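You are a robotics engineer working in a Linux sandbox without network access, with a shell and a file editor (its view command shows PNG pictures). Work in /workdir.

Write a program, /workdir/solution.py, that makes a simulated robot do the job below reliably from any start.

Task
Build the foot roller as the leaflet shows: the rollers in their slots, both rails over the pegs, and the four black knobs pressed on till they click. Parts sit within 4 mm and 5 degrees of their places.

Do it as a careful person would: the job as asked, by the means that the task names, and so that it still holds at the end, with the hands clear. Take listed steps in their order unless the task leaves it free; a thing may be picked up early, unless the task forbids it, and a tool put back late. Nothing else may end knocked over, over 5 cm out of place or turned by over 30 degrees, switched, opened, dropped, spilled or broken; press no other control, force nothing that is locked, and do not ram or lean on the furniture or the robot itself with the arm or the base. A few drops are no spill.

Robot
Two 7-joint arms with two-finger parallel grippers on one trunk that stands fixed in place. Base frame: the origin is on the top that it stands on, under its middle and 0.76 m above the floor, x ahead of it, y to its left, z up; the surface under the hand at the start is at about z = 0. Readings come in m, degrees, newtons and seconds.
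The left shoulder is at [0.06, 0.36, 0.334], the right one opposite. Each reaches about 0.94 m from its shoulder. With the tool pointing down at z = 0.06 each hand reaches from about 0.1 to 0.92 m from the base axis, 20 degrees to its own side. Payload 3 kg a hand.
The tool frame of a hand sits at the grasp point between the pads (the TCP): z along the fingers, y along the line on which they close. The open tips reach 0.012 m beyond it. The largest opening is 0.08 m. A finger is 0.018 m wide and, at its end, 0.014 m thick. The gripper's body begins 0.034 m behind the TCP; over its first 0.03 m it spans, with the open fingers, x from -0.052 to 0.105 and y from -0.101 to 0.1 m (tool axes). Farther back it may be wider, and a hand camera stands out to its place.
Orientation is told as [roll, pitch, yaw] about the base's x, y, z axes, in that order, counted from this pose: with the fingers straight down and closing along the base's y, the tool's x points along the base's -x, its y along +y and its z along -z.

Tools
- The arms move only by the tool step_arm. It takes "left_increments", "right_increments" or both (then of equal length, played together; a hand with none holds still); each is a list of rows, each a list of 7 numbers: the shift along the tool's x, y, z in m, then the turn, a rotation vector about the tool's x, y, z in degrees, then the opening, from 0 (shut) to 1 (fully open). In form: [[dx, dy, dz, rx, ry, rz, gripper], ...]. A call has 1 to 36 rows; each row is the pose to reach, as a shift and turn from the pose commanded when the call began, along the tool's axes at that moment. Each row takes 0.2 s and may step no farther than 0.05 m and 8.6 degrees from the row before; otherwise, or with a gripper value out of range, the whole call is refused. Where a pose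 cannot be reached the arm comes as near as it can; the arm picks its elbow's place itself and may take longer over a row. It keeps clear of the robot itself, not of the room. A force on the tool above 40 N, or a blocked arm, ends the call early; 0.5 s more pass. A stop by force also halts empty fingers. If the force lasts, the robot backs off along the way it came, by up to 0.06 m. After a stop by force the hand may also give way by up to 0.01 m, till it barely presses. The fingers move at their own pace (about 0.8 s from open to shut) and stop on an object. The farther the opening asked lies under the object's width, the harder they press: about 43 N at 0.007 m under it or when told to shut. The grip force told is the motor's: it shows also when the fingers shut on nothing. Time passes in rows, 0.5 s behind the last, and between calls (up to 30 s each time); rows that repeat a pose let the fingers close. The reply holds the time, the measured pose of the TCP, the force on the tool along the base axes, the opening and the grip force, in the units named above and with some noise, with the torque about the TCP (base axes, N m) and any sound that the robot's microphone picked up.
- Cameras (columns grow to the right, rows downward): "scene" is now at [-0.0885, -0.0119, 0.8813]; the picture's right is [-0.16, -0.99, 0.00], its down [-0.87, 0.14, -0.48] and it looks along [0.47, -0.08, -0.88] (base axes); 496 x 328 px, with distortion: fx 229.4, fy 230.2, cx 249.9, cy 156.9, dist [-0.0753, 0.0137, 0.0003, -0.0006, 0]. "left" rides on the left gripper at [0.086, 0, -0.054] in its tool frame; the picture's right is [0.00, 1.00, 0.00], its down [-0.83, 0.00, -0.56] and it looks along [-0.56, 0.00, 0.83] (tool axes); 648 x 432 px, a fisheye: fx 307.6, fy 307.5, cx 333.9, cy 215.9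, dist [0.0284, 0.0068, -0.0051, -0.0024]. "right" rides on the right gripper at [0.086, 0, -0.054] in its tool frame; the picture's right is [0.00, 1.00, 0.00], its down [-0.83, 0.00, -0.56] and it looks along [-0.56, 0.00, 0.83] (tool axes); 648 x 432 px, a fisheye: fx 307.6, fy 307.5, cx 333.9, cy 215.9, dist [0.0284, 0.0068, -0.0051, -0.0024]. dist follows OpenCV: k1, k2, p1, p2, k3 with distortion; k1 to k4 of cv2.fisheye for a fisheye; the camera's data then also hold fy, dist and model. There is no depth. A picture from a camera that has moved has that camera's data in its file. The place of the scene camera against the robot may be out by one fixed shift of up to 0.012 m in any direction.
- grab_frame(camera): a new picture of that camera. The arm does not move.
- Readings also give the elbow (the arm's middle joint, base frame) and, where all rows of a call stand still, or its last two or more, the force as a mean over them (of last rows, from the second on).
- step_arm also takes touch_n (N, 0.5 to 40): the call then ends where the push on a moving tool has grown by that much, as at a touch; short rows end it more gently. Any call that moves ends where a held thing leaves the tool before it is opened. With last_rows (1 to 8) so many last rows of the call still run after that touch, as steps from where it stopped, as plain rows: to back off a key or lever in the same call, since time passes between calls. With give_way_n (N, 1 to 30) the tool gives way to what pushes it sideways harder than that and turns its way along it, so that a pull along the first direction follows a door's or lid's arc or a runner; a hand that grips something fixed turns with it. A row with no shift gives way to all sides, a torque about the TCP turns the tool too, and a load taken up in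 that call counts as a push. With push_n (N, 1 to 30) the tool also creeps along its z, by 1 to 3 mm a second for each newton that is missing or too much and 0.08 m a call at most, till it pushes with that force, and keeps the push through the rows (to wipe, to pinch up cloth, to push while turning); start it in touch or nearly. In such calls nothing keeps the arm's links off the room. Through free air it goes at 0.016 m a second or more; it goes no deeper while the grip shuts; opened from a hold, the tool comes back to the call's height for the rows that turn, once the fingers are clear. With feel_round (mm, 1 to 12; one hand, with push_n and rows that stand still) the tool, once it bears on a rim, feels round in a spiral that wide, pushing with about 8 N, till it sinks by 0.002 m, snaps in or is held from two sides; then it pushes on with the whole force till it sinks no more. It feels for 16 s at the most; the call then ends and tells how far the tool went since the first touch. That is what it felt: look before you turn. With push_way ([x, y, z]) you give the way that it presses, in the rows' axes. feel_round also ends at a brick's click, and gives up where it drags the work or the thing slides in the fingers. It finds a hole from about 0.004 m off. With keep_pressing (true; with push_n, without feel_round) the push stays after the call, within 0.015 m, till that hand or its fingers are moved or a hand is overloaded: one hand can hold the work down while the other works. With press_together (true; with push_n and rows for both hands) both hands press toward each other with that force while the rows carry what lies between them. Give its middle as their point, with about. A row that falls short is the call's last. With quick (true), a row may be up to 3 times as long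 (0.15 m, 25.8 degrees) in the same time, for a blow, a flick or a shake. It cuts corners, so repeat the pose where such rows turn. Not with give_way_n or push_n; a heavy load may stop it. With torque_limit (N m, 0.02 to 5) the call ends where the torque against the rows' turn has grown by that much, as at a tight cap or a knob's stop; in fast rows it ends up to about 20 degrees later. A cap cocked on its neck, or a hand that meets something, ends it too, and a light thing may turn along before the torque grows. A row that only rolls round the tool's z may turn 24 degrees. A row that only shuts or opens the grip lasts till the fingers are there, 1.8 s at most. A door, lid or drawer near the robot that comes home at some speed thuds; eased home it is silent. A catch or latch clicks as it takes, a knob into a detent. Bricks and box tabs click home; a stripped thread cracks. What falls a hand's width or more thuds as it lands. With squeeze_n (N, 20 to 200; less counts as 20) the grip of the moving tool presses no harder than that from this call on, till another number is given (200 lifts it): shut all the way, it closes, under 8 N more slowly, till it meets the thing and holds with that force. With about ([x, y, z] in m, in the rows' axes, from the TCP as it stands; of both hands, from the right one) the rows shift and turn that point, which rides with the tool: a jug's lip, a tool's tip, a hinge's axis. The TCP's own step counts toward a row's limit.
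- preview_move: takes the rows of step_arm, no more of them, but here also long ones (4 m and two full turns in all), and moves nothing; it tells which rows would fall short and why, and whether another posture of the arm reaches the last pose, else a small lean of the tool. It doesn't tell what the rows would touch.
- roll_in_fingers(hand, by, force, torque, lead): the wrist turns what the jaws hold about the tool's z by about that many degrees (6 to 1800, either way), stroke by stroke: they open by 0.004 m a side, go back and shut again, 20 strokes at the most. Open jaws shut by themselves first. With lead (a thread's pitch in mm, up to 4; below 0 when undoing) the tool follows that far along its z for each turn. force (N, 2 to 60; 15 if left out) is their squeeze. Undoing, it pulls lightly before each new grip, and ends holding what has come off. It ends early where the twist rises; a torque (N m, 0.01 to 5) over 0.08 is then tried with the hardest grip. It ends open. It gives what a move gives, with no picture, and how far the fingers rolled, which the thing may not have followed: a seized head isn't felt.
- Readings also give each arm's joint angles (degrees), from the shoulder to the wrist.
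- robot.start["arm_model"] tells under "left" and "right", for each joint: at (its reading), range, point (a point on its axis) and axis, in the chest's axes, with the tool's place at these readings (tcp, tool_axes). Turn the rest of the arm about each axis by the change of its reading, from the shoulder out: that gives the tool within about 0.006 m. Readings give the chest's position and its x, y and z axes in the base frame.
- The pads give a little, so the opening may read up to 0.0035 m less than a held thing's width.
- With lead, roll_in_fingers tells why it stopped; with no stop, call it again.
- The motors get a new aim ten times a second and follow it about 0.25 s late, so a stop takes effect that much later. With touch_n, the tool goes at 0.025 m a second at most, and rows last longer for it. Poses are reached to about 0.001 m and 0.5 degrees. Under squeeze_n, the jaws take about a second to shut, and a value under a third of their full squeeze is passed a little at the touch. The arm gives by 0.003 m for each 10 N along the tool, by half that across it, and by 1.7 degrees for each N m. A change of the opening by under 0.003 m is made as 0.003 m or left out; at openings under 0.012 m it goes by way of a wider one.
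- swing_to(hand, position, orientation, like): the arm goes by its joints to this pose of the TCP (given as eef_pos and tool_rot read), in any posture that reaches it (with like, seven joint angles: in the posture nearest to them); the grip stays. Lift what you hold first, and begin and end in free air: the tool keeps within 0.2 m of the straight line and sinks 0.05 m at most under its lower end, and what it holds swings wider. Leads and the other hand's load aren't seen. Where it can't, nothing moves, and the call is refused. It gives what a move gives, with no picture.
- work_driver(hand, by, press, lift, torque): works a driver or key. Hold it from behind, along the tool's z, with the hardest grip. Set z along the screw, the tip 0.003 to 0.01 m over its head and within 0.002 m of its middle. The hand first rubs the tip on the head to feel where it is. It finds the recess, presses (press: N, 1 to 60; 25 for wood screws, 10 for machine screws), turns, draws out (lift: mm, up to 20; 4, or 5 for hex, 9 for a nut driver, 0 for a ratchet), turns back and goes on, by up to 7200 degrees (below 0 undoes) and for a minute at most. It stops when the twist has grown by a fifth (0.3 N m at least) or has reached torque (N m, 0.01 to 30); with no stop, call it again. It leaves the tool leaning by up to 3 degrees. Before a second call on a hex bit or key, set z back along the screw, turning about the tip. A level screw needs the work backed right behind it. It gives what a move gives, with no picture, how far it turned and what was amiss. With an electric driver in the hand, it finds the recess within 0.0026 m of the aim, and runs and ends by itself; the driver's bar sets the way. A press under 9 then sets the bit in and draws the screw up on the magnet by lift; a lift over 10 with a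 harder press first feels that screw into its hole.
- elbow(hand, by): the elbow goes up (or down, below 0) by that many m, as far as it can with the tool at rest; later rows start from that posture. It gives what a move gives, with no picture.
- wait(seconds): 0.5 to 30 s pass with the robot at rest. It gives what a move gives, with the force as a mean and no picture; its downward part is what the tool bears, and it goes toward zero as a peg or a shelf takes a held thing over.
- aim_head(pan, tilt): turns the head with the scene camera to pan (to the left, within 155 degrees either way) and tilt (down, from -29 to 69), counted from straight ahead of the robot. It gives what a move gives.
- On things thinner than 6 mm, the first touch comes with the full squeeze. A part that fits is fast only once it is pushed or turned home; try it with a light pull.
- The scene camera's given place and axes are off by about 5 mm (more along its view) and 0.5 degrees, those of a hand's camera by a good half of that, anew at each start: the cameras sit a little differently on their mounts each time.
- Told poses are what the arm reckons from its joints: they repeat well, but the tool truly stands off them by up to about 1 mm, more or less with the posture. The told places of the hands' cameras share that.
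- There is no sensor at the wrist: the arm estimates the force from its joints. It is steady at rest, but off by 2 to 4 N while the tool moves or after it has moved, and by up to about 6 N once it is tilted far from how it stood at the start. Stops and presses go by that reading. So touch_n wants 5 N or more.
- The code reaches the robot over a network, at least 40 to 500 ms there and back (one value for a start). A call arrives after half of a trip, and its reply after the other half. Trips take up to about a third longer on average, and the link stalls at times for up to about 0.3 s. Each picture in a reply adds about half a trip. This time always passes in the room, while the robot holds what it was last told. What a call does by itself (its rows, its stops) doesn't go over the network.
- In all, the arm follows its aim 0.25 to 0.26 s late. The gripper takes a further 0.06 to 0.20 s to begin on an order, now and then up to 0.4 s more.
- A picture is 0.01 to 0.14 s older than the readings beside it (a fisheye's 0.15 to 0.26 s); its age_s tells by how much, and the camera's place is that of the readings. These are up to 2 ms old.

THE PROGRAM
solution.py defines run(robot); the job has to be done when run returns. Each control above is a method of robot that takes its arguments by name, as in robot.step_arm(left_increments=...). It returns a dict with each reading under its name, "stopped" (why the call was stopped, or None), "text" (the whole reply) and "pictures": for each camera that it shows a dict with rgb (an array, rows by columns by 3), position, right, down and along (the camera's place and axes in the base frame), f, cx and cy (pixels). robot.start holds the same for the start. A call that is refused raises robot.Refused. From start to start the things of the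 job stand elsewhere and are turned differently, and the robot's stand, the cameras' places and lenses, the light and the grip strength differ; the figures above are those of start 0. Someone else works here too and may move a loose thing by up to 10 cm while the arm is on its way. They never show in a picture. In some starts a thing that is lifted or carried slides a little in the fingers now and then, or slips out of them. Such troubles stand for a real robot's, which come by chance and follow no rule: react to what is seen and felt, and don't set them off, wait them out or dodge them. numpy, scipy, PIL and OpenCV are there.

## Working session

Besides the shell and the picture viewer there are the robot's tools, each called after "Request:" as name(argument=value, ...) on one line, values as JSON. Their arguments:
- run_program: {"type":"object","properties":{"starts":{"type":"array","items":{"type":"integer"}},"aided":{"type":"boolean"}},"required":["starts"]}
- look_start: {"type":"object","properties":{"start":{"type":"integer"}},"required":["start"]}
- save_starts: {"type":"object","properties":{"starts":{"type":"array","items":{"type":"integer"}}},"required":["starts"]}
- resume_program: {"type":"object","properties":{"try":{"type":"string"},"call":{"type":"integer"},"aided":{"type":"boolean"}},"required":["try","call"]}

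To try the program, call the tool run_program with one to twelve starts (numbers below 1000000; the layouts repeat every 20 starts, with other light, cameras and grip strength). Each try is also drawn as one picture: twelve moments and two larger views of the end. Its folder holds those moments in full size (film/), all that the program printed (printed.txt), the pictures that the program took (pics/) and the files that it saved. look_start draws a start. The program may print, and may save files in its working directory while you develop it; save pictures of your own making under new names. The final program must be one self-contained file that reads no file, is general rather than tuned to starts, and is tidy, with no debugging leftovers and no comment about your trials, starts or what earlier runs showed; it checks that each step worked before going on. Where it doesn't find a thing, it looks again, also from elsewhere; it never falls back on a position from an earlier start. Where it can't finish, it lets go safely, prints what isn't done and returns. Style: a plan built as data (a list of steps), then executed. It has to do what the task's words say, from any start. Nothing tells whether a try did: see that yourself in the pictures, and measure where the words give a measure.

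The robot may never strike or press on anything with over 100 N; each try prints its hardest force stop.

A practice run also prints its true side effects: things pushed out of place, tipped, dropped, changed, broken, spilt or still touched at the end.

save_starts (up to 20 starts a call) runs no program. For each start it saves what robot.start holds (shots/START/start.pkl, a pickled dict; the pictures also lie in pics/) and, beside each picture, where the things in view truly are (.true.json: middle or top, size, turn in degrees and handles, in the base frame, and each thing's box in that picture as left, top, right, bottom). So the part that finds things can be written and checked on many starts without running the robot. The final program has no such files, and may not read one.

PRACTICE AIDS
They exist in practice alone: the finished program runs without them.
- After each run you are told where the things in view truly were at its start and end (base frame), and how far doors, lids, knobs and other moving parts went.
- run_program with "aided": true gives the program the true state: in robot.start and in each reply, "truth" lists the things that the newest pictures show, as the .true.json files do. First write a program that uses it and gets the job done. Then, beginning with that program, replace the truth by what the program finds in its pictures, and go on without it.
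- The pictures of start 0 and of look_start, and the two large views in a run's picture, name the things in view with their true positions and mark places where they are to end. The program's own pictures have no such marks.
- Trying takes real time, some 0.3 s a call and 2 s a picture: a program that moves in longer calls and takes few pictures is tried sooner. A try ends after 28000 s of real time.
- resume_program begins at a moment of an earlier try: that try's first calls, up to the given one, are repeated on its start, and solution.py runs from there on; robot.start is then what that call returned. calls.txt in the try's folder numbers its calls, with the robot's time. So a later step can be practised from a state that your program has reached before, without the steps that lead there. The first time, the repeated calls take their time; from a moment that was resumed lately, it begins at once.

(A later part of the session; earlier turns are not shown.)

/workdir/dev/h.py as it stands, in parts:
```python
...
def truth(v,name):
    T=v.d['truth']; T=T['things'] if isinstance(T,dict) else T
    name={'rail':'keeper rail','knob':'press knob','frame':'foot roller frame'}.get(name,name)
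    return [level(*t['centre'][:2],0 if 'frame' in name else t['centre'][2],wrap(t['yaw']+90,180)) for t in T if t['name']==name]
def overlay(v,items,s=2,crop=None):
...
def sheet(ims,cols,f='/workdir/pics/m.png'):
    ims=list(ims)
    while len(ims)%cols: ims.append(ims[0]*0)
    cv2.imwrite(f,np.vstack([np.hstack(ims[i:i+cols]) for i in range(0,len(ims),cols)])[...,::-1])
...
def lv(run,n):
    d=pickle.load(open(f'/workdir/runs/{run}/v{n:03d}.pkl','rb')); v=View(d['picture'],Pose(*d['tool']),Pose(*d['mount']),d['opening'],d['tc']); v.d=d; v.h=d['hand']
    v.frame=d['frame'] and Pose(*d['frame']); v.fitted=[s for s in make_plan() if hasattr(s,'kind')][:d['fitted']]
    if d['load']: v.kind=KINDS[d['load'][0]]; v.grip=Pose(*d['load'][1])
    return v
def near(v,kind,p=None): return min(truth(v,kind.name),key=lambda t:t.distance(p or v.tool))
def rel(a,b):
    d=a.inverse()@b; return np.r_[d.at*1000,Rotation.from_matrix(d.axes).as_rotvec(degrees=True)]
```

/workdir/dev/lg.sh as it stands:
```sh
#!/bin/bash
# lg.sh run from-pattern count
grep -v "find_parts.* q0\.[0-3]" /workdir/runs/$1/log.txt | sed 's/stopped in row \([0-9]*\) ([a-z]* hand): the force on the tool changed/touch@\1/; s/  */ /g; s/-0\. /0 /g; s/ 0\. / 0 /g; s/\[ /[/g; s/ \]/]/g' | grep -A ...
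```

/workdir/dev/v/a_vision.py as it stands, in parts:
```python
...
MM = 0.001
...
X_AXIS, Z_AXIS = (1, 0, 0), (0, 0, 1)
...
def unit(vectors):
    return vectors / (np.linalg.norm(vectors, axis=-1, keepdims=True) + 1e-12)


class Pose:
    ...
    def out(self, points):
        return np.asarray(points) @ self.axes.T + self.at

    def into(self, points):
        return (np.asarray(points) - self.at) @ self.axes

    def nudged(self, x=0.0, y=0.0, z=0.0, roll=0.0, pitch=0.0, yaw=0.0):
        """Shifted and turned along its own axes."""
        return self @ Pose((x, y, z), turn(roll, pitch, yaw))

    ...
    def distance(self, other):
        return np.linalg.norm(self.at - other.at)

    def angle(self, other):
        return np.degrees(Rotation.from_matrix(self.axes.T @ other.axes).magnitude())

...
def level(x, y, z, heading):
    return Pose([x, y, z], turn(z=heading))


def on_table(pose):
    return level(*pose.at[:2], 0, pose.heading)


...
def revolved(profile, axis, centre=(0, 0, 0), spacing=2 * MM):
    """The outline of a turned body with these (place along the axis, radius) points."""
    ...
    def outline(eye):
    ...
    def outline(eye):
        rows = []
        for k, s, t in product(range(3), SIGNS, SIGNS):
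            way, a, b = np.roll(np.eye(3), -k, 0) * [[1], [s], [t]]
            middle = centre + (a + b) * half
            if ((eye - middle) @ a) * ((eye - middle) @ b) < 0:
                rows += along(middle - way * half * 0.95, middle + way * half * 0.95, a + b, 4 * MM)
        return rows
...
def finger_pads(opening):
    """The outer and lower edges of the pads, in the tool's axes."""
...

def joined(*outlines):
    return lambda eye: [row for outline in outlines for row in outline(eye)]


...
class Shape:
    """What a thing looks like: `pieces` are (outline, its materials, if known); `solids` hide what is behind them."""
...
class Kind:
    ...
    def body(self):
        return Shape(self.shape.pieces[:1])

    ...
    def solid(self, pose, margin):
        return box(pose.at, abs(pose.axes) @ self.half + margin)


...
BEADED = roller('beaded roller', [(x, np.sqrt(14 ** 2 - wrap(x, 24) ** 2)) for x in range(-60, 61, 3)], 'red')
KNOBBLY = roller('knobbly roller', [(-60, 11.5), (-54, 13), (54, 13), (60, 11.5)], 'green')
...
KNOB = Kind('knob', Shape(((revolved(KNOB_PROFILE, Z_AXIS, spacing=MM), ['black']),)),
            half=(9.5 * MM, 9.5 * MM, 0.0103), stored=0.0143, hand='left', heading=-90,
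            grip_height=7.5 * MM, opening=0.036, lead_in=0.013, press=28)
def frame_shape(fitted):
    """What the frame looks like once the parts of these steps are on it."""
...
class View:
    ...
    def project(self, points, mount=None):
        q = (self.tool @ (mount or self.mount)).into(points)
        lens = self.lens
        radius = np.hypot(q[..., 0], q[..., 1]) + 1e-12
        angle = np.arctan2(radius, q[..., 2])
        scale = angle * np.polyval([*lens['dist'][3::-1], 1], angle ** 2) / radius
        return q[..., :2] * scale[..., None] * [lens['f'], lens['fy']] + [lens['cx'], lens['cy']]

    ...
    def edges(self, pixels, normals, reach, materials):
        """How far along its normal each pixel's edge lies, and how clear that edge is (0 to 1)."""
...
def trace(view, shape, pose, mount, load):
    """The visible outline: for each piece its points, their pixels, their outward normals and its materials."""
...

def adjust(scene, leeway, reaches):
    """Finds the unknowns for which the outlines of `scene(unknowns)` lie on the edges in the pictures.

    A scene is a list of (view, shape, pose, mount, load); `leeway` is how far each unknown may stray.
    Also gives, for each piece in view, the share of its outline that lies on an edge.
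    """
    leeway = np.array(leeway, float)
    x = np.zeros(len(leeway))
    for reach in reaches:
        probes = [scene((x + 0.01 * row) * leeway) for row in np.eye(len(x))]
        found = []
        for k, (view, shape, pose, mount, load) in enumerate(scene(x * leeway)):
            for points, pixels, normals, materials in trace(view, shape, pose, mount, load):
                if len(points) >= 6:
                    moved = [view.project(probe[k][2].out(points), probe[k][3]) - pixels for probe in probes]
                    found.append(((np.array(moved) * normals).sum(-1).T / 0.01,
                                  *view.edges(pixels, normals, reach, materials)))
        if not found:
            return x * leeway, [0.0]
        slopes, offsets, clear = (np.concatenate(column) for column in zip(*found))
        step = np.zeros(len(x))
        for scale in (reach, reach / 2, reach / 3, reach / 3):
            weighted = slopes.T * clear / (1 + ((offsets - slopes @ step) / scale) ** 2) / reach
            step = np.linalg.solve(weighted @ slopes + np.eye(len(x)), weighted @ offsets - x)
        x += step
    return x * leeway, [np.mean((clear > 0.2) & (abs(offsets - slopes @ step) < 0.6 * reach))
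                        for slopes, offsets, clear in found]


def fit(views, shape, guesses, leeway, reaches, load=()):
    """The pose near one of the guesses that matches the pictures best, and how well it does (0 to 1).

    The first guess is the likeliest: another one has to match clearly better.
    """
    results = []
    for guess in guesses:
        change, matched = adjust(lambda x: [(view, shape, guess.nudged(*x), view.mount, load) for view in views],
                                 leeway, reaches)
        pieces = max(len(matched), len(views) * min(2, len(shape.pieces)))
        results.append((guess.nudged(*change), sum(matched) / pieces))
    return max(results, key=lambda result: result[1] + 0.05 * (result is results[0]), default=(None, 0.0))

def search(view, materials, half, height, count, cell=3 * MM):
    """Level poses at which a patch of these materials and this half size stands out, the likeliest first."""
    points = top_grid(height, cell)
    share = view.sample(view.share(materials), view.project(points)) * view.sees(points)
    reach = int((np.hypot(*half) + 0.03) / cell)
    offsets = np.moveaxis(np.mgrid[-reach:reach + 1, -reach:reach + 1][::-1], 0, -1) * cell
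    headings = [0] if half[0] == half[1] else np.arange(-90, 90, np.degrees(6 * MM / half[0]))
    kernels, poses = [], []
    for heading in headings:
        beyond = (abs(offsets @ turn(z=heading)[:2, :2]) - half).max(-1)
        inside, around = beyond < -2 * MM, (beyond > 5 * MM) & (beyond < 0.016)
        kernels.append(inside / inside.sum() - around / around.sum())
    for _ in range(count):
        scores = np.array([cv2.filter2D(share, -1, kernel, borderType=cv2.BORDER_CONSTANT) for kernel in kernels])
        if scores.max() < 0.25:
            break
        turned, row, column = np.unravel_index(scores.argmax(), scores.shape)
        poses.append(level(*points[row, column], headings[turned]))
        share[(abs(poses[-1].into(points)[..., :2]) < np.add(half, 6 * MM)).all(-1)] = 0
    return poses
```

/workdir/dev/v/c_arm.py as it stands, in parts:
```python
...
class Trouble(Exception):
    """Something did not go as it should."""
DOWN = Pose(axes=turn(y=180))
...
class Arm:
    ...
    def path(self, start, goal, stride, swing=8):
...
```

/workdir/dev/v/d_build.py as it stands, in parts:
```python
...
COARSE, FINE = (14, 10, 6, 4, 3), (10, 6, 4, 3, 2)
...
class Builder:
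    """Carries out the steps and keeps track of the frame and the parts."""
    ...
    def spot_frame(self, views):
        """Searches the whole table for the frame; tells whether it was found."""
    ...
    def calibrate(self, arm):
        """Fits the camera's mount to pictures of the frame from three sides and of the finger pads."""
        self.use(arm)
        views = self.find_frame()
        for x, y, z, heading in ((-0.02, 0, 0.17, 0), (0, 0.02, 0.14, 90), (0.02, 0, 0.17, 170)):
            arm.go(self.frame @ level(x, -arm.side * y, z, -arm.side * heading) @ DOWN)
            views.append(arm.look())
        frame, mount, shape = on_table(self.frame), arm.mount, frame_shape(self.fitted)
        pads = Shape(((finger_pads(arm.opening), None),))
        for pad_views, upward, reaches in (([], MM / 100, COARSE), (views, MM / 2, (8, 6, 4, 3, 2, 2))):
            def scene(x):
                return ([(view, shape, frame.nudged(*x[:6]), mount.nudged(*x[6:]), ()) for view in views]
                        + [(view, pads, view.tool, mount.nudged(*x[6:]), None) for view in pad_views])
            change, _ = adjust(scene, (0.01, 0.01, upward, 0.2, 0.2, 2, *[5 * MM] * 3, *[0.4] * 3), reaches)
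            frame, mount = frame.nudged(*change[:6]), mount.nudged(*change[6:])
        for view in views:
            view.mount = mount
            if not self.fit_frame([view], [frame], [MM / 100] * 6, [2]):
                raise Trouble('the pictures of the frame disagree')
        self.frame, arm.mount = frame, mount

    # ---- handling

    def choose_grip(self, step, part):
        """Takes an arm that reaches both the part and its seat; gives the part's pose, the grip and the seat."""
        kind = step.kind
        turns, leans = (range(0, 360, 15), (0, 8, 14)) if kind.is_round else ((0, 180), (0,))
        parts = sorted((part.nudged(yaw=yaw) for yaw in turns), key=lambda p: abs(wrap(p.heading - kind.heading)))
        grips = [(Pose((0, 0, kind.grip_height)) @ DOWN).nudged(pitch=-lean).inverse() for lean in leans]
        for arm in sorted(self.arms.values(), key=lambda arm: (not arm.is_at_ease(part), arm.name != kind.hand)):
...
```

```bash
cd /workdir/dev; ./lg.sh 011_start54 "STEP the knob at +88, +72" 34 190 | grep -v "spot_parts\|sharpen" | tail -n +9; cat > t25.py <<'E'
from h import *
ims=[]
for r,n in ((55,58),(55,59),(57,79),(57,80)):
    v=lv(f'011_start{r}',n); T=truth(v,'frame')[0]; load=[v.kind.solid(v.grip,2*MM)]
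    S=frame_shape(v.fitted); p,q=fit([v],S,[on_table(v.frame)],(5*MM,5*MM,MM,.3,.3,2),(16,*FINE),load)
    ims.append(overlay(v,[(S,p,load)],1.4))
sheet(ims,2)
E
OMP_NUM_THREADS=1 python t25.py
```

```text
 t497 l {'touch_n': 8} at [351.1 31.1 83.8] off [0.1 -0.8 16.9] F [-0.3, 1.4, -0.1] op 17.8 touch@4 
lower False knob [0.3 -0.1 11.9]
 v83 measure_grip knob q0.98 at [350.5 31.6 103.] h-0.6 d [-0.2 0 0.1] [0. 0 0.] err [-0.5 -0.4 0] 0.0
 v83 track_frame frame q0.82 at [262.7 -40.4 0.1] h-0.2 d [0.1 -0.4 0.1] [0.1 0 0.1] err [0.7 -0.4 0.1] -0.2
 v84 measure_grip knob q0.93 at [351.3 31.4 85.1] h-0.1 d [0 0.1 0] [0. 0 0.] err [-0.7 -0.6 0.1] 0.0
 v84 track_frame frame q0.90 at [261.9 -40.4 0.1] h-0.2 d [-0.8 0 0.1] [0.1 0 0.1] err [-0.1 -0.4 0.1] -0.2
 t507 l {'touch_n': 8} at [350.9 31.2 82.8] off [0.3 0.3 16.1] F [-0.9, 0.7, -1.2] op 17.8 touch@4 
lower False knob [-0.1 0.2 11.1]
the knob at +88, +72 mm on the frame: the knob does not go into its seat
 t517 l {'touch_n': 8} at [390. -313.1 21.8] off [0.4 -0.6 10.7] F [0.7, 3.9, 0.8] op 17.8 touch@10 
 t519 l at [389.8 -312.2 21.7] off [-0.2 0.9 -0.1] F [0.9, 1.9, 0.0] op 35.7 
STEP the knob at +88, +72 mm on the frame t 521.1
 v86 spot_frame frame q0.90 at [261.3 -40.2 0.7] h-0.4 d [-4.7 -3.2 0.7] [0 0 -0.] err [-0.7 -0.2 0.7] -0.4
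 grip left h-90 lean 0 seat h-0 [2.8, -28.7, 53.5, 135.6, 25.1, 65.0, 41.4]
 t539 l {'touch_n': 10} at [389.4 -312.6 20.5] off [-0.5 0.1 -0.6] F [-0.9, 2.0, 0.3] op 35.7 
 t541 l at [389.5 -312.6 20.5] off [0.1 0 0.] F [-0.9, 2.0, 0.2] op 17.8 
```

View /workdir/pics/m.png

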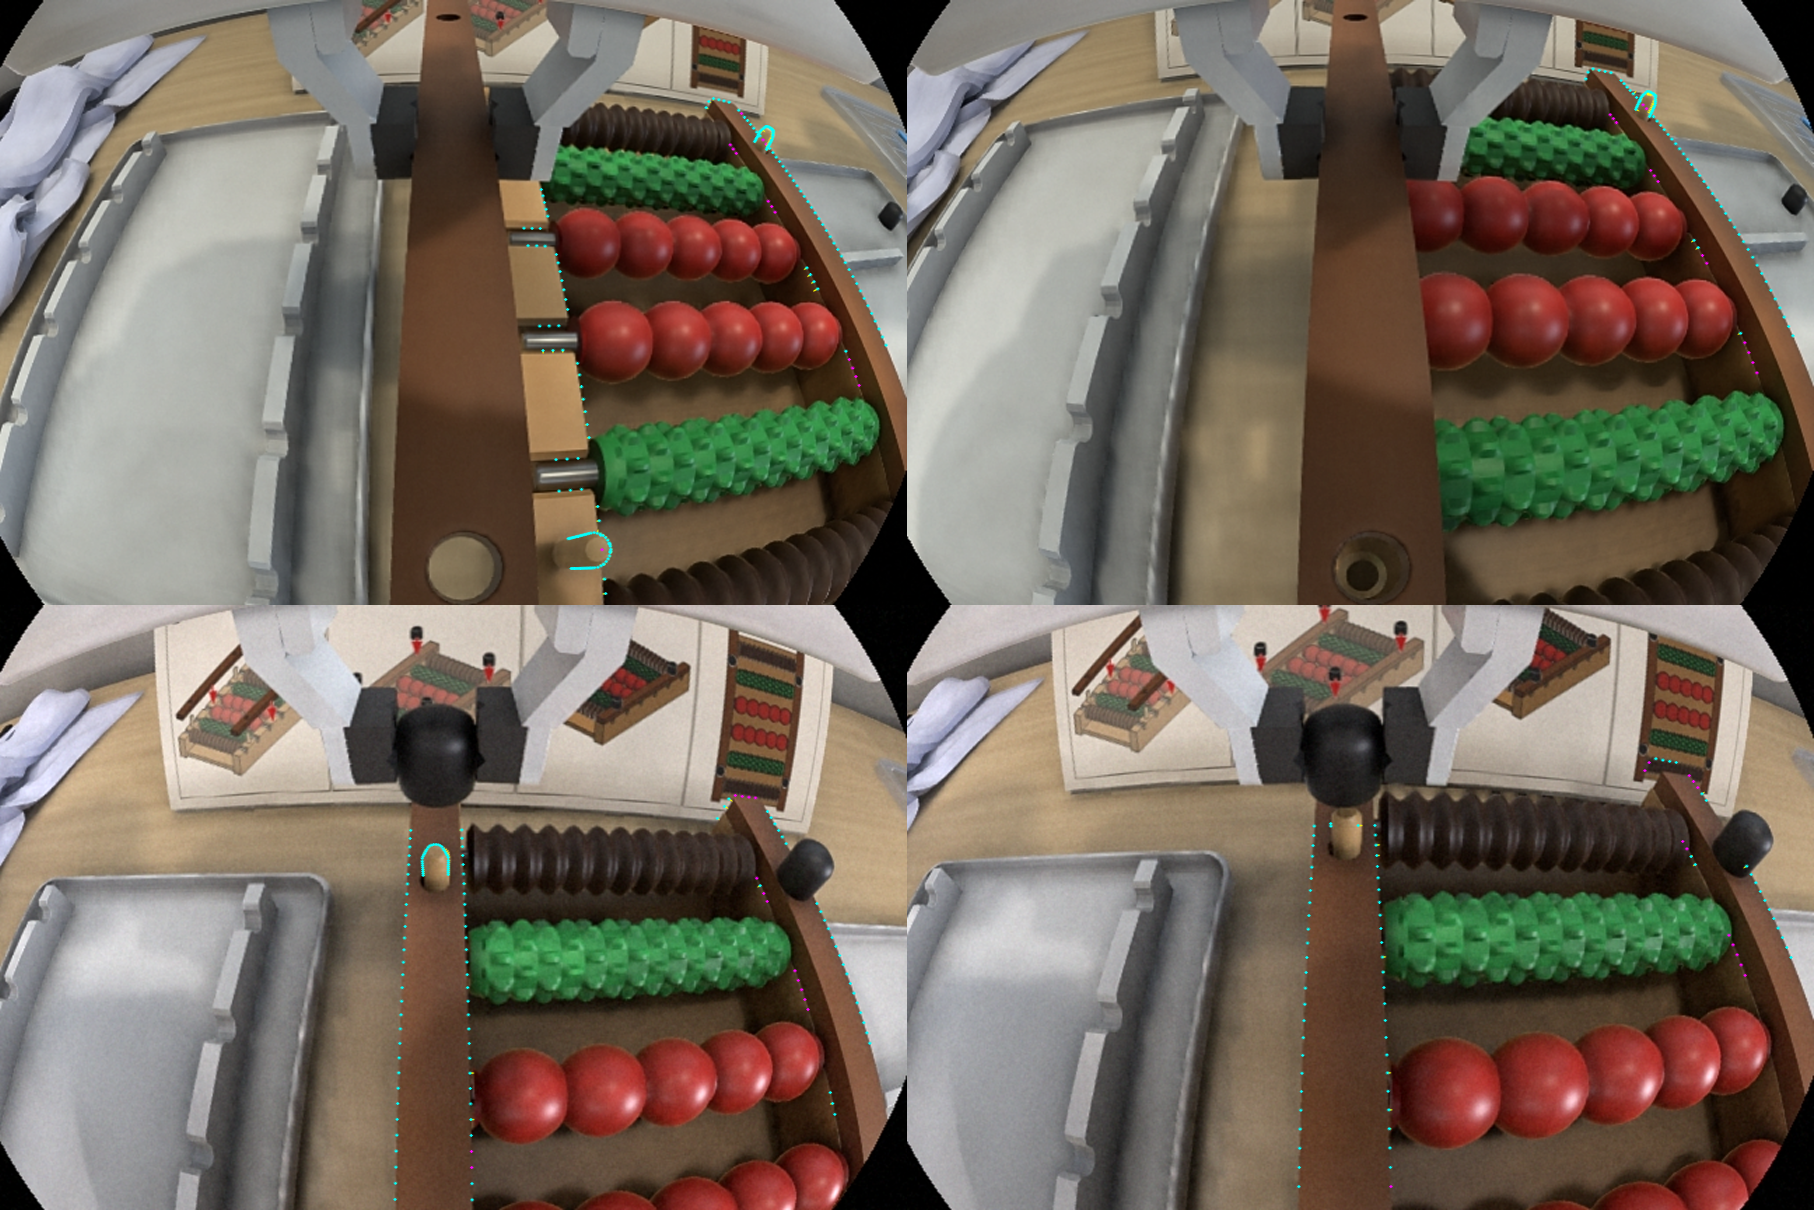

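```bash
cd /workdir/dev; cat > t26.py <<'E'
from h import *
import re
RUNS=sorted(os.path.basename(p) for p in glob.glob('../runs/01[01]_start*')+['../runs/009_start0'])
R=[]
for r in RUNS:
    L=open(f'../runs/{r}/log.txt').read().split('\n'); step=None
    for i,l in enumerate(L):
        m=re.match(r'STEP the knob at ([-+]\d+), ([-+]\d+)',l)
        if l.startswith('STEP'): step=m and (int(m.group(1))*MM,int(m.group(2))*MM)
        if step and "{'touch_n': 8}" in l and 'track_frame' in ''.join(L[i-3:i]):
            j=max(k for k in range(i) if 'track_frame' in L[k]); n=int(L[j].split()[0][1:])
            v=lv(r,n); K=near(v,KNOB); F=truth(v,'frame')[0]; est=v.tool@v.grip
            ek=(est.at-K.at)@v.tool.axes*1000; ep=(v.frame.out([*step,0])-F.out([*step,0]))@v.tool.axes*1000
            at=[float(x) for x in re.search(r'at \[(.*?)\]',l).group(1).split()]; off=[float(x) for x in re.search(r'off \[(.*?)\]',l).group(1).split()]
            nxt=L[i+1]; R.append([*ek,*ep,off[2]-5,v.tool.angle(level(0,0,0,v.tool.heading)@DOWN)])
            if off[2]>7.5: print(r,v.h[0],step,'knob',ek,'peg',ep,'diff',(ek-ep)[:2],'h%.1f'%(off[2]-5),'lean %.0f'%R[-1][-1],'snap' in nxt)
R=np.array(R); np.set_printoptions(precision=2); print(len(R),R.mean(0),R.std(0)); ok=R[:,6]<2.5; print(ok.sum(),R[ok].mean(0),R[~ok].mean(0))
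E
OMP_NUM_THREADS=1 python t26.py
```

```text
009_start0 l (-0.088, -0.07200000000000001) knob [-2.   0.1  1.2] peg [ 0.9  1.2 -0.7] diff [-2.9 -1.1] h9.3 lean 8 False
009_start0 l (-0.088, -0.07200000000000001) knob [-1.2  0.4  1.8] peg [ 0.7  0.1 -9.7] diff [-1.9  0.3] h11.0 lean 0 False
010_start21 l (-0.088, 0.07200000000000001) knob [ 1.3  0.5 -0. ] peg [ 0.2 -0.3 -0.8] diff [1.1 0.8] h10.6 lean 0 True
010_start21 r (0.088, 0.07200000000000001) knob [ 0.9  0.7 -0.7] peg [-0.3  0.4 -0.9] diff [1.1 0.4] h10.3 lean 0 True
010_start26 l (0.088, -0.07200000000000001) knob [ 1.  -0.6 -0.3] peg [-0.8  0.3 -0.7] diff [ 1.8 -0.9] h10.7 lean 0 True
011_start44 r (0.088, 0.07200000000000001) knob [ 0.5  0.2 -1.3] peg [-0.2  0.4 -0.8] diff [ 0.7 -0.2] h12.7 lean 0 False
011_start44 r (0.088, 0.07200000000000001) knob [ 0.2  0.5 -0.4] peg [-0.5  0.7 -0.9] diff [ 0.8 -0.2] h3.4 lean 0 True
011_start45 l (0.088, 0.07200000000000001) knob [ 0.1 -0.2 -0.6] peg [-0.8  0.1 -0.1] diff [ 0.9 -0.3] h7.5 lean 0 True
011_start47 l (-0.088, 0.07200000000000001) knob [ 0.4  0.3 -0.1] peg [-0.2  0.5 -0.5] diff [ 0.6 -0.2] h11.7 lean 0 False
011_start47 l (0.088, 0.07200000000000001) knob [ 1.5 -0.4 -0.5] peg [-0.1 -0.1 -0.1] diff [ 1.6 -0.3] h12.2 lean 0 False
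011_start49 l (-0.088, -0.07200000000000001) knob [ 0.1  0.2 -0.6] peg [ 0.3 -0.4 -0.3] diff [-0.3  0.7] h11.3 lean 8 False
011_start49 l (0.088, 0.07200000000000001) knob [ 0.2 -0.2 -1. ] peg [-0.5 -0.1 -0.6] diff [ 0.7 -0.1] h10.6 lean 0 True
011_start50 l (-0.088, 0.07200000000000001) knob [ 0.9 -0.4 -0.2] peg [ 0.2 -0.5 -0.1] diff [0.7 0.1] h11.3 lean 0 False
011_start50 l (0.088, 0.07200000000000001) knob [ 0.8  0.9 -0.1] peg [0.4 0.8 0.1] diff [0.4 0.1] h11.1 lean 0 False
011_start50 l (0.088, 0.07200000000000001) knob [ 0.5  0.5 -0.3] peg [0.3 0.7 0.4] diff [ 0.3 -0.2] h10.9 lean 0 True
011_start54 l (0.088, 0.07200000000000001) knob [ 0.6 -0.4  0.1] peg [-1.  -0.5 -0.3] diff [1.7 0.2] h11.9 lean 0 False
011_start54 l (0.088, 0.07200000000000001) knob [ 0.7 -0.7 -0.1] peg [-1.  -0.8 -0.3] diff [1.7 0.1] h11.1 lean 0 False
011_start54 l (0.088, 0.07200000000000001) knob [ 0.1 -0.5 -0.3] peg [-1.2 -0.9 -0.3] diff [1.3 0.4] h11.2 lean 0 False
011_start54 l (0.088, 0.07200000000000001) knob [ 0.6  0.2 -0.5] peg [-1.3 -1.  -0.1] diff [2.  1.2] h11.2 lean 0 False
011_start54 l (0.088, 0.07200000000000001) knob [ 0.6 -0.4  0.6] peg [-1.4 -1.2  0.1] diff [2.  0.9] h11.4 lean 0 False
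011_start54 l (0.088, 0.07200000000000001) knob [ 1.  -0.1 -0.4] peg [ 0.9  0.  -0.1] diff [ 0.1 -0.2] h12.6 lean 0 False
011_start54 l (0.088, 0.07200000000000001) knob [ 0.4 -0.4 -0.1] peg [ 0.7  0.2 -0.2] diff [-0.3 -0.6] h11.6 lean 0 False
011_start54 l (0.088, 0.07200000000000001) knob [ 0.9 -0.1  0.1] peg [ 0.5  0.1 -0. ] diff [ 0.4 -0.2] h13.0 lean 0 False
011_start57 r (0.088, 0.07200000000000001) knob [ 0.2 -0.3 -0.3] peg [ 0.1  0.1 -0.9] diff [ 0.1 -0.4] h5.1 lean 0 False
011_start57 r (0.088, 0.07200000000000001) knob [ 0.8 -0.5 -0.6] peg [ 0.1  0.7 -1.2] diff [ 0.7 -1.2] h6.1 lean 0 False
011_start57 r (0.088, 0.07200000000000001) knob [ 0.5 -0.1 -0. ] peg [ 0.3  0.9 -0.7] diff [ 0.3 -0.9] h5.2 lean 0 False
011_start57 r (0.088, 0.07200000000000001) knob [ 0.7 -0.2 -0.8] peg [ 0.4  0.7 -0.8] diff [ 0.3 -0.9] h5.0 lean 1 False
011_start58 l (-0.088, 0.07200000000000001) knob [-0.7  0.8 -0.2] peg [-0.9  2.8 -1.6] diff [ 0.1 -2. ] h11.5 lean 0 False
011_start58 l (-0.088, 0.07200000000000001) knob [ 0.7  1.5 -1.3] peg [-1.   2.6 -1.6] diff [ 1.7 -1.1] h10.7 lean 1 True
011_start58 l (0.088, 0.07200000000000001) knob [-0.1 -1.2 -0.6] peg [-0.2 -0.8 -0.9] diff [ 0.1 -0.4] h10.3 lean 0 True
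72 [ 0.19 -0.04 -0.21 -0.23  0.06 -0.63  4.75  1.56] [0.76 0.5  0.62 0.6  0.87 1.16 4.81 3.55]
42 [ 0.03 -0.07 -0.18 -0.26 -0.05 -0.5   0.94  2.13] [ 0.41  0.01 -0.25 -0.18  0.22 -0.81 10.08  0.76]
```

```bash
cd /workdir/dev; python - <<'E'
import glob,re
for f in sorted(glob.glob('../runs/01[01]_*/log.txt')):
    L=open(f).read().split('\n'); out=[]
    for l in L:
        m=re.search(r'v(\d+) measure_grip (.*) q([\d.]+) .* d \[(.*?)\] \[(.*?)\]',l)
        if m:
            d=[float(x) for x in m.group(4).split()]; a=[float(x) for x in m.group(5).split()]
            if max(abs(d[0]),abs(d[2]))>1.8 or abs(a[1])>1.5 or float(m.group(3))<.45: out.append((m.group(1),m.group(2)[:6],m.group(3),d[0],d[2],a[1]))
    print(f[8:19],sum('lower True knob' in l for l in L),sum('snap' in l for l in L),out, [l[-60:] for l in L if 'heard' in l and 'snap' not in l])
E
./lg.sh 011_start52 "STEP" 14 150; grep -h "40\|overload" ../runs/011_start55/log.txt | grep -i "force\|stop" | cut -c1-250; grep -n "stop" ../runs/011_start55/calls.txt | head -5;  grep -h "rose above\|above 40\|40 N" ../runs/011_start*/log.txt | cut -c1-250
```

```text
010_start21 6 4 [('40', 'ribbed', '0.38', 0.3, -0.1, -0.1)] []
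010_start22 2 0 [] []
010_start23 1 0 [] []
010_start26 6 4 [] []
010_start31 2 0 [] []
010_start36 1 0 [] []
011_start44 6 4 [] []
011_start45 6 4 [('48', 'ribbed', '0.75', -2.4, 0.8, -0.1)] []
011_start47 6 4 [] []
011_start48 6 4 [] []
011_start49 6 4 [] []
011_start50 6 4 [] []
011_start52 6 4 [] []
011_start53 6 4 [] []
011_start54 5 3 [] []
011_start55 2 0 [] []
011_start57 5 3 [] []
011_start58 6 4 [] []
STEP calibrating the left camera t 0.0
 t12 l at [328. -59.4 360.5] off [-2. 0.6 0.5] F [-0.9, 0.3, -1.1] op 80.1 
 v2 spot_frame frame q0.91 at [308.6 -31.6 -1.7] h-10.4 d [-1.7 -4. -1.7] [-0.1 0 -0.1] err [-6.4 -3.6 -1.7] -0.4
 v1 calibrate frame q0.79 at [311.9 -29.1 -0.4] h-10.3 d [0. 0 0.] [0 0 0.] err [-3.1 -1.1 -0.4] -0.3
 v2 calibrate frame q0.81 at [311.9 -29.1 -0.4] h-10.3 d [0 0 -0.] [0. 0 0.] err [-3.1 -1.1 -0.4] -0.3
 v3 calibrate frame q0.89 at [311.9 -29.1 -0.4] h-10.3 d [0 0 -0.] [0. 0 0.] err [-3.1 -1.1 -0.4] -0.3
 v4 calibrate frame q0.25 at [311.9 -29.1 -0.4] h-10.3 d [0. 0 0.] [0 0 0.] err [-3.1 -1.1 -0.4] -0.3
calibrating the left camera: the pictures of the frame disagree
STEP calibrating the left camera t 23.1
 v7 spot_frame frame q0.91 at [308.5 -31.5 -2.1] h-10.3 d [-1.9 -3.8 -2.1] [-0.1 -0.1 0] err [-6.5 -3.5 -2.1] -0.3
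 v6 calibrate frame q0.85 at [310.7 -29.4 -0.8] h-10.1 d [0 0 -0.] [0 0 0.] err [-4.3 -1.4 -0.8] -0.1
 v7 calibrate frame q0.80 at [310.7 -29.4 -0.8] h-10.1 d [0 0 0.] [0 0. -0.] err [-4.3 -1.4 -0.8] -0.1
 v8 calibrate frame q0.83 at [310.7 -29.4 -0.8] h-10.1 d [0 0 -0.] [0 0. -0.] err [-4.3 -1.4 -0.8] -0.1
 v9 calibrate frame q0.23 at [310.7 -29.4 -0.8] h-10.1 d [0 0 0.] [0 0 0.] err [-4.3 -1.4 -0.8] -0.1
calibrating the left camera: the pictures of the frame disagree
```

```bash
cd /workdir/dev; grep -H "stopped" ../runs/011_start*/log.txt | grep -v "tool changed" | cut -c8-260; grep -B6 "stopped" ../runs/011_start55/log.txt | grep -B6 -m1 "force on the tool [^c]" | cut -c1-200; cat > t27.py <<'E'
from h import *
def cal(views,frame0,first):
    mount=views[0].mount; shape=frame_shape([]); frame=on_table(frame0)
    pads=Shape(((finger_pads(views[-1].opening),None),)); out=[]
    for pad_views,z,reaches in (([],MM/100,first),(views,MM/2,(8,6,4,3,2,2))):
        leeway=(0.01,0.01,z,0.2,0.2,2)+(5*MM,5*MM,5*MM,0.4,0.4,0.4)
        def scene(x):
            return ([(view, shape, frame.nudged(*x[:6]), mount.nudged(*x[6:]), ()) for view in views]
                        + [(view, pads, view.tool, mount.nudged(*x[6:]), None) for view in pad_views])
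        change,m=adjust(scene,leeway,reaches)
        frame,mount=frame.nudged(*change[:6]),mount.nudged(*change[6:]); out.append((frame,mount,m))
    return out
for g in ([1,2,3,4,5],[6,7,8,9,10]):
    vs=[lv('011_start52',n) for n in g]; f0=vs[-1].frame; T=truth(vs[-1],'frame')[0]
    for first in (COARSE,(24,18,*COARSE),(20,20,*COARSE),(30,24,18,*COARSE),(14,14,14,*COARSE)):
        o=cal(vs,f0,first)
        print(first,' | '.join('%s %s'%((f.at-T.at)*1000,rel(vs[0].mount,m)) for f,m,_ in o),'pads %.2f'%np.mean(o[1][2][-5:]))
E
OMP_NUM_THREADS=1 python t27.py
```

```text
/011_start44/log.txt:   t355 r {'touch_n': 28} at [314.1 -15.4  68.5] off [ 0.2 -0.4 11.5] F [0.3, -1.1, 0.3] op 18.2 stopped in row 7 (right hand): the force on the tool passed  heard: snap
/011_start44/log.txt:   t416 r {'touch_n': 28} at [489.6  -9.1  69. ] off [ 0.8 -0.4 11.7] F [0.0, -0.6, 0.1] op 18.2 stopped in row 10 (right hand): the force on the tool passed heard: snap
/011_start55/log.txt:   t308 l {'touch_n': 8} at [ 357.9 -141.6   57.5] off [-0.5  0.2  5.3] F [-1.5, -2.4, 0.9] op 17.0 stopped in row 11 (left hand): the force on the tool passed  
   t294 l {'touch_n': 10} at [ 350.4 -239.3   29.5] off [-0.4  1.5 -0.2] F [-1.2, -1.3, 0.9] op 34.4  
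   t296 l  at [ 350.5 -239.3   29.6] off [0.1 0.  0.1] F [-2.0, -1.3, 0.7] op 17.0  
   v53 measure_grip rail q0.74 at [ 355.7 -170.6   97.1] h-3.2 d [-0.5 -0.   0.9] [-0.   0.7  0.2] err [-0.3 -0.6  2.1] -0.2
   v53 track_frame frame q0.91 at [361.3 -69.7   1.3] h-2.5 d [-0.2 -0.8  1.3] [ 0.1 -0.1  0.5] err [ 0.3 -0.7  1.3] 0.5
   v54 measure_grip rail q0.85 at [ 358.2 -142.1   81.4] h-2.1 d [ 0.2 -0.1 -0.4] [ 0.  -0.5  0.1] err [ 0.2 -1.1  1.4] 0.9
   v54 track_frame frame q0.87 at [361.4 -69.4   0.9] h-2.6 d [0.  0.3 0.9] [ 0.1 -0.2 -0.2] err [ 0.4 -0.4  0.9] 0.4
   t308 l {'touch_n': 8} at [ 357.9 -141.6   57.5] off [-0.5  0.2  5.3] F [-1.5, -2.4, 0.9] op 17.0 stopped in row 11 (left hand): the force on the tool passed  
(14, 10, 6, 4, 3) [-4.1 -1.2 -0. ] [-2.4  0.4 -0.4 -0.4  0.8 -0.4] | [-3.1 -1.1 -0.4] [-2.1  1.7  0.9 -0.2  0.7  0.3] pads 0.47
(24, 18, 14, 10, 6, 4, 3) [-1.   0.4 -0. ] [ 1.6 -2.8 -2.1 -1.3  0.4 -0.4] | [-2.   0.2 -0.2] [ 0.   0.1 -0.1 -0.7  0.6 -0.4] pads 0.20
(20, 20, 14, 10, 6, 4, 3) [-1.1  0.4 -0. ] [ 1.6 -2.7 -2.1 -1.3  0.4 -0.4] | [-2.1  0.3 -0.1] [ 0.   0.  -0.2 -0.7  0.6 -0.4] pads 0.21
(30, 24, 18, 14, 10, 6, 4, 3) [-0.3  0.5 -0. ] [ 2.7 -4.7 -4.5 -1.7  0.3 -0.2] | [-1.3  0.3  1.3] [ 2.  -1.7 -2.9 -1.2  0.3 -0.2] pads 0.26
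(14, 14, 14, 14, 10, 6, 4, 3) [ 0.5 -0.2 -0. ] [ 0.7  5.5  2.3 -0.1  0.4  0.1] | [ 0.5 -0.2  0.7] [ 0.5  5.9  1.9 -0.2  0.4 -0. ] pads 0.98
(14, 10, 6, 4, 3) [-4.6 -1.3 -0. ] [-2.6  1.5 -0.6 -0.2  0.8 -0.3] | [-4.3 -1.4 -0.8] [-2.5  1.6  0.6 -0.2  0.7  0.1] pads 0.46
(24, 18, 14, 10, 6, 4, 3) [-1.   0.7 -0. ] [ 1.4  0.6 -1.2 -0.8  0.4 -0.1] | [ 0.2 -0.2  0.2] [ 0.6  5.9  1.9 -0.2  0.4 -0. ] pads 0.99
(20, 20, 14, 10, 6, 4, 3) [-1.2  0.8 -0. ] [ 1.6 -0.  -1.6 -0.9  0.4 -0.1] | [ 0.2 -0.2 -1.3] [ 0.8  5.   3.2 -0.2  0.3  0.1] pads 0.67
(30, 24, 18, 14, 10, 6, 4, 3) [-0.4  0.4 -0. ] [ 3.3 -1.6 -3.6 -1.2  0.1 -0.1] | [-0.5  0.1 -1.6] [ 2.   2.5  2.  -0.5  0.3 -0.5] pads 0.38
(14, 14, 14, 14, 10, 6, 4, 3) [ 0.2 -0.3 -0. ] [ 0.8  6.1  2.1 -0.1  0.3  0.1] | [ 0.1 -0.2  0.2] [ 0.6  5.9  1.9 -0.2  0.4 -0. ] pads 0.99
```

```bash
cd /workdir/dev; cat > t28.py <<'E'
from h import *
rng=np.random.default_rng(1)
def cal(views,frame,mount,first,rot=0.4):
    shape=frame_shape([]); frame=on_table(frame)
    pads=Shape(((finger_pads(views[-1].opening),None),))
    for pad_views,z,reaches in (([],MM/100,first),(views,MM/2,(8,6,4,3,2,2))):
        leeway=(0.01,0.01,z,0.2,0.2,2)+(5*MM,5*MM,5*MM,0.4,0.4,0.4)
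        if not pad_views: leeway=(0.01,0.01,z,0.01,0.01,2)+(5*MM,5*MM,5*MM,rot,rot,rot)
        def scene(x):
            return ([(view, shape, frame.nudged(*x[:6]), mount.nudged(*x[6:]), ()) for view in views]
                        + [(view, pads, view.tool, mount.nudged(*x[6:]), None) for view in pad_views])
        change,m=adjust(scene,leeway,reaches)
        frame,mount=frame.nudged(*change[:6]),mount.nudged(*change[6:])
    return mount,m
for r in (52,44,47,50):
  vs=[lv(f'011_start{r}',n) for n in ([1,2,3,4,5] if r!=47 else [6,7,8,9,10])]
  good=[lv(f'011_start{r}',n) for n in range(20,70)]; good=[v for v in good if v.h==vs[0].h][0].mount
  for k in range(4):
    d=unit(rng.normal(size=3))*9*MM; M=good.nudged(*d,*rng.normal(size=3)*.35)
    for v in vs: v.mount=M
    b=Builder.__new__(Builder); b.done=[]; b.load=None; b.frame=None; ok=b.spot_frame(vs[:2]); o=[]
    for first,rot in (((14,)*6+COARSE,.4),((14,)*6+COARSE,.02),((20,)*3+(14,)*3+COARSE,.02)):
        t0=time.time(); m,q=cal(vs,b.frame,M,first,rot); o.append('%.1f p%.2f'%(m.distance(good)*1000,np.mean(q[-5:])))
    print(r,d*1000,ok,o,'%.1fs'%(time.time()-t0))
E
OMP_NUM_THREADS=1 timeout 570 python t28.py
```

```text
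52 [3.3 7.8 3.1] True ['15.6 p0.20', '14.9 p0.34', '15.1 p0.32'] 1.2s
52 [-5.5  6.   3.8] True ['0.3 p0.98', '0.3 p0.98', '0.3 p0.98'] 1.2s
52 [-7.4 -1.6 -4.8] True ['0.3 p0.98', '0.4 p0.98', '0.4 p0.98'] 1.3s
52 [-8.5 -2.8  0.1] True ['0.4 p0.98', '0.4 p0.98', '0.4 p0.98'] 1.3s
44 [-7.4 -5.1 -0.5] True ['11.0 p0.42', '11.1 p0.44', '7.9 p0.44'] 1.3s
44 [ 7.9 -4.1 -1.4] True ['7.6 p0.69', '7.5 p0.68', '7.0 p0.72'] 1.3s
44 [-2.7 -8.6  0.9] True ['10.9 p0.46', '9.1 p0.41', '0.0 p1.00'] 1.2s
44 [-0.7 -8.9 -0.9] True ['0.0 p1.00', '0.0 p1.00', '0.0 p1.00'] 1.3s
47 [4.8 7.2 2.6] True ['4.9 p0.97', '0.1 p0.99', '0.1 p0.99'] 1.3s
47 [ 4.8 -5.8  5. ] True ['0.0 p0.99', '0.0 p0.99', '0.0 p0.99'] 1.3s
47 [ 0.5  2.4 -8.7] True ['0.0 p0.99', '0.0 p0.99', '0.0 p0.99'] 1.2s
47 [ 1.2  3.7 -8.1] True ['0.0 p0.99', '0.0 p0.99', '0.0 p0.99'] 1.3s
50 [-6.4  6.   2. ] True ['0.0 p0.98', '0.0 p0.98', '0.0 p0.98'] 1.3s
50 [-1.1 -4.5  7.7] True ['0.0 p0.98', '0.0 p0.98', '0.0 p0.98'] 1.2s
50 [ 6.2  4.8 -4.5] True ['0.0 p0.98', '0.0 p0.98', '0.0 p0.98'] 1.3s
50 [ 8.6  2.5 -0.9] True ['9.2 p0.46', '9.1 p0.46', '0.0 p0.97'] 1.2s
```

```bash
cd /workdir/dev; python - <<'E'
s=open('v/a_vision.py').read()
old=s[s.index("def adjust(scene"):s.index("def search(view")]
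new='''def adjust(scene, leeway, reaches):
    """Finds the unknowns for which the outlines of `scene(unknowns)` lie on the edges in the pictures.

    A scene is a list of (view, shape, pose, mount, load); `leeway` is how far each unknown may stray.
    Also gives, for each entry of the scene, how well it matches (0 to 1).
    """
    leeway = np.array(leeway, float)
    x = np.zeros(len(leeway))
    for reach in reaches:
        entries, probes = scene(x * leeway), [scene((x + 0.01 * row) * leeway) for row in np.eye(len(x))]
        found, owners = [], []
        for k, (view, shape, pose, mount, load) in enumerate(entries):
            for points, pixels, normals, materials in trace(view, shape, pose, mount, load):
                if len(points) >= 6:
                    moved = [view.project(probe[k][2].out(points), probe[k][3]) - pixels for probe in probes]
                    found.append(((np.array(moved) * normals).sum(-1).T / 0.01,
                                  *view.edges(pixels, normals, reach, materials)))
                    owners.append(k)
        if not found:
            return x * leeway, [0.0]
        slopes, offsets, clear = (np.concatenate(column) for column in zip(*found))
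        step = np.zeros(len(x))
        for scale in (reach, reach / 2, reach / 3, reach / 3):
            weighted = slopes.T * clear / (1 + ((offsets - slopes @ step) / scale) ** 2) / reach
            step = np.linalg.solve(weighted @ slopes + np.eye(len(x)), weighted @ offsets - x)
        x += step
    on_edges = [np.mean((clear > 0.2) & (abs(offsets - slopes @ step) < 0.6 * reach))
                for slopes, offsets, clear in found]
    pieces = [max(owners.count(k), min(2, len(entry[1].pieces))) for k, entry in enumerate(entries)]
    return x * leeway, np.bincount(owners, on_edges, len(entries)) / pieces


def fit(views, shape, guesses, leeway, reaches, load=()):
    """The pose near one of the guesses that matches the pictures best, and how well it does (0 to 1).

    The first guess is the likeliest: another one has to match clearly better.
    """
    results = []
    for guess in guesses:
        change, matched = adjust(lambda x: [(view, shape, guess.nudged(*x), view.mount, load) for view in views],
                                 leeway, reaches)
        results.append((guess.nudged(*change), np.mean(matched)))
    return max(results, key=lambda result: result[1] + 0.05 * (result is results[0]), default=(None, 0.0))


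def fit_mount(views, shape, pose, mount):
    """Fits a thing on the table and the camera's mount together; the finger pads help once they are in reach.

    Gives the thing's pose, the mount and the worst match.
    """
    pads = Shape(((finger_pads(views[0].opening), None),))
    for pad_views, upward, turned, reaches in (([], MM / 100, 0.02, (20, 20, 20, 14, 14, 14, 10, 6, 4)),
                                               (views, MM / 2, 0.4, (8, 6, 4, 3, 2, 2))):
        def scene(x):
            return ([(view, shape, pose.nudged(*x[:6]), mount.nudged(*x[6:]), ()) for view in views]
                    + [(view, pads, view.tool, mount.nudged(*x[6:]), None) for view in pad_views])
        leeway = 0.01, 0.01, upward, turned / 2, turned / 2, 2, *[5 * MM] * 3, *[turned] * 3
        change, matched = adjust(scene, leeway, reaches)
        pose, mount = pose.nudged(*change[:6]), mount.nudged(*change[6:])
    return pose, mount, min(matched)


'''
s=s.replace(old,new)
s=s.replace('''def joined(*outlines):''','''def placed(outline, pose):
    def moved(eye):
        rows = np.reshape(outline(pose.into(eye)), (-1, 3, 3)) @ pose.axes.T
        return rows + np.outer([1, 0, 0], pose.at)
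    return moved


def joined(*outlines):''')
open('v/a_vision.py','w').write(s)
s=open('v/d_build.py').read()
old=s[s.index("        frame, mount, shape = on_table(self.frame)"):s.index("    # ---- handling")]
new='''        shape = frame_shape(self.fitted)
        fits = [fit_mount(views, shape, on_table(self.frame), arm.mount.nudged(*shift))
                for shift in 5 * MM * np.vstack([np.zeros(3), np.eye(3), -np.eye(3)])]
        frame, mount, matched = max(fits, key=lambda result: result[2])
        if matched < 0.6:
            raise Trouble('the pictures of the frame disagree')
        self.frame, arm.mount = frame, mount

'''
s=s.replace(old,new)
open('v/d_build.py','w').write(s)
E
cat > t29.py <<'E'
from h import *
import re,collections,sys
RUNS=[f'011_start{k}' for k in (44,47,50,54,55,57,58)]
def shape2(fitted,mode):
    S=frame_shape(fitted)
    if mode==0: return S
    pieces=list(S.pieces); solids=list(S.solids)
    for i,st in enumerate(fitted):
        k=st.kind
        if k is KNOB: pieces.append((placed(k.body.pieces[0][0],st.seat),['black'])); solids[i]=k.solid(st.seat,-3.5*MM)
        if k is KNOBBLY:
            o=revolved([(-52,13),(52,13)],X_AXIS,spacing=(4 if mode==1 else 2)*MM)
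            pieces.append((placed(o,st.seat),['green'])); solids[i]=k.solid(st.seat,-5*MM)
        if k is BEADED and mode==3:
            o=k.body.pieces[0][0]; pieces.append((placed(lambda e,o=o:o(e)[::4],st.seat),['red'])); solids[i]=k.solid(st.seat,-5*MM)
    return Shape(tuple(pieces),tuple(solids))
R=collections.defaultdict(list); rng=np.random.default_rng(0)
for r in RUNS:
    step=None; c=0
    for l in open(f'../runs/{r}/log.txt'):
        m=re.match(r'STEP the (rail|knob) at ([-+]\d+), ([-+]\d+)',l)
        if l.startswith('STEP'): step=m and (m.group(1),int(m.group(2))*MM,int(m.group(3))*MM); c=0
        if step and 'track_frame' in l and c<4:
            c+=1; v=lv(r,int(l.split()[0][1:]))
            if not v.d['load']: continue
            T=truth(v,'frame')[0]; load=[v.kind.solid(v.grip,2*MM)]; low=(v.tool@v.grip).at[2]<.09
            g=T.nudged(*rng.normal(size=2)*2*MM)
            for mode in range(4):
                p,q=fit([v],shape2(v.fitted,mode),[g],(5*MM,5*MM,MM,.3,.3,2),(16,*FINE),load)
                P=[*step[1:],.06]; e=(p.out(P)-T.out(P))@v.tool.axes*1000
                R[step[0],low,mode].append([*e,q])
np.set_printoptions(precision=2)
for k,r in sorted(R.items()):
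    r=np.array(r); print(k,len(r),'mean',r.mean(0),'sd',r.std(0),'max',abs(r[:,:2]).max(0),'qmin %.2f'%r[:,3].min())
E
OMP_NUM_THREADS=1 timeout 570 python t29.py
```

```text
('knob', np.False_, 0) 45 mean [-0.11  0.21 -0.48  0.79] sd [0.59 0.82 0.42 0.06] max [1.3  2.38] qmin 0.67
('knob', np.False_, 1) 45 mean [-0.04  0.19 -0.41  0.75] sd [0.63 0.81 0.38 0.05] max [1.64 2.38] qmin 0.63
('knob', np.False_, 2) 45 mean [-0.05  0.19 -0.45  0.75] sd [0.68 0.81 0.43 0.05] max [1.88 2.44] qmin 0.59
('knob', np.False_, 3) 45 mean [-0.01  0.15 -0.53  0.75] sd [0.54 0.77 0.61 0.04] max [1.51 2.05] qmin 0.65
('knob', np.True_, 0) 45 mean [-0.31  0.39 -0.31  0.78] sd [2.93 0.88 0.52 0.1 ] max [9.29 2.93] qmin 0.52
('knob', np.True_, 1) 45 mean [ 0.05  0.28 -0.27  0.72] sd [0.87 0.84 0.5  0.07] max [2.58 2.88] qmin 0.52
('knob', np.True_, 2) 45 mean [-0.02  0.26 -0.38  0.73] sd [0.86 0.83 0.56 0.08] max [2.39 2.55] qmin 0.50
('knob', np.True_, 3) 45 mean [ 0.03  0.22 -0.47  0.72] sd [0.69 0.78 0.71 0.07] max [2.41 2.52] qmin 0.53
('rail', np.False_, 0) 21 mean [-0.02 -0.34 -0.47  0.83] sd [1.76 0.6  0.57 0.08] max [6.66 1.63] qmin 0.59
('rail', np.False_, 1) 21 mean [-0.48 -0.31 -0.6   0.75] sd [0.83 0.56 0.44 0.04] max [1.41 1.48] qmin 0.66
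('rail', np.False_, 2) 21 mean [-0.49 -0.28 -0.78  0.75] sd [0.84 0.55 0.4  0.04] max [1.43 1.43] qmin 0.69
('rail', np.False_, 3) 21 mean [-0.5  -0.4  -1.06  0.72] sd [0.82 0.61 0.48 0.06] max [1.38 1.56] qmin 0.63
('rail', np.True_, 0) 21 mean [-2.38 -0.75 -0.31  0.79] sd [2.99 1.47 0.22 0.11] max [11.2   3.86] qmin 0.56
('rail', np.True_, 1) 21 mean [-1.26 -0.47 -0.59  0.7 ] sd [1.06 1.02 0.38 0.05] max [2.58 2.51] qmin 0.61
('rail', np.True_, 2) 21 mean [-1.24 -0.48 -0.72  0.71] sd [1.03 0.98 0.35 0.06] max [2.47 2.42] qmin 0.60
('rail', np.True_, 3) 21 mean [-1.15 -0.89 -1.25  0.73] sd [0.99 1.17 0.55 0.05] max [2.37 3.38] qmin 0.61
```

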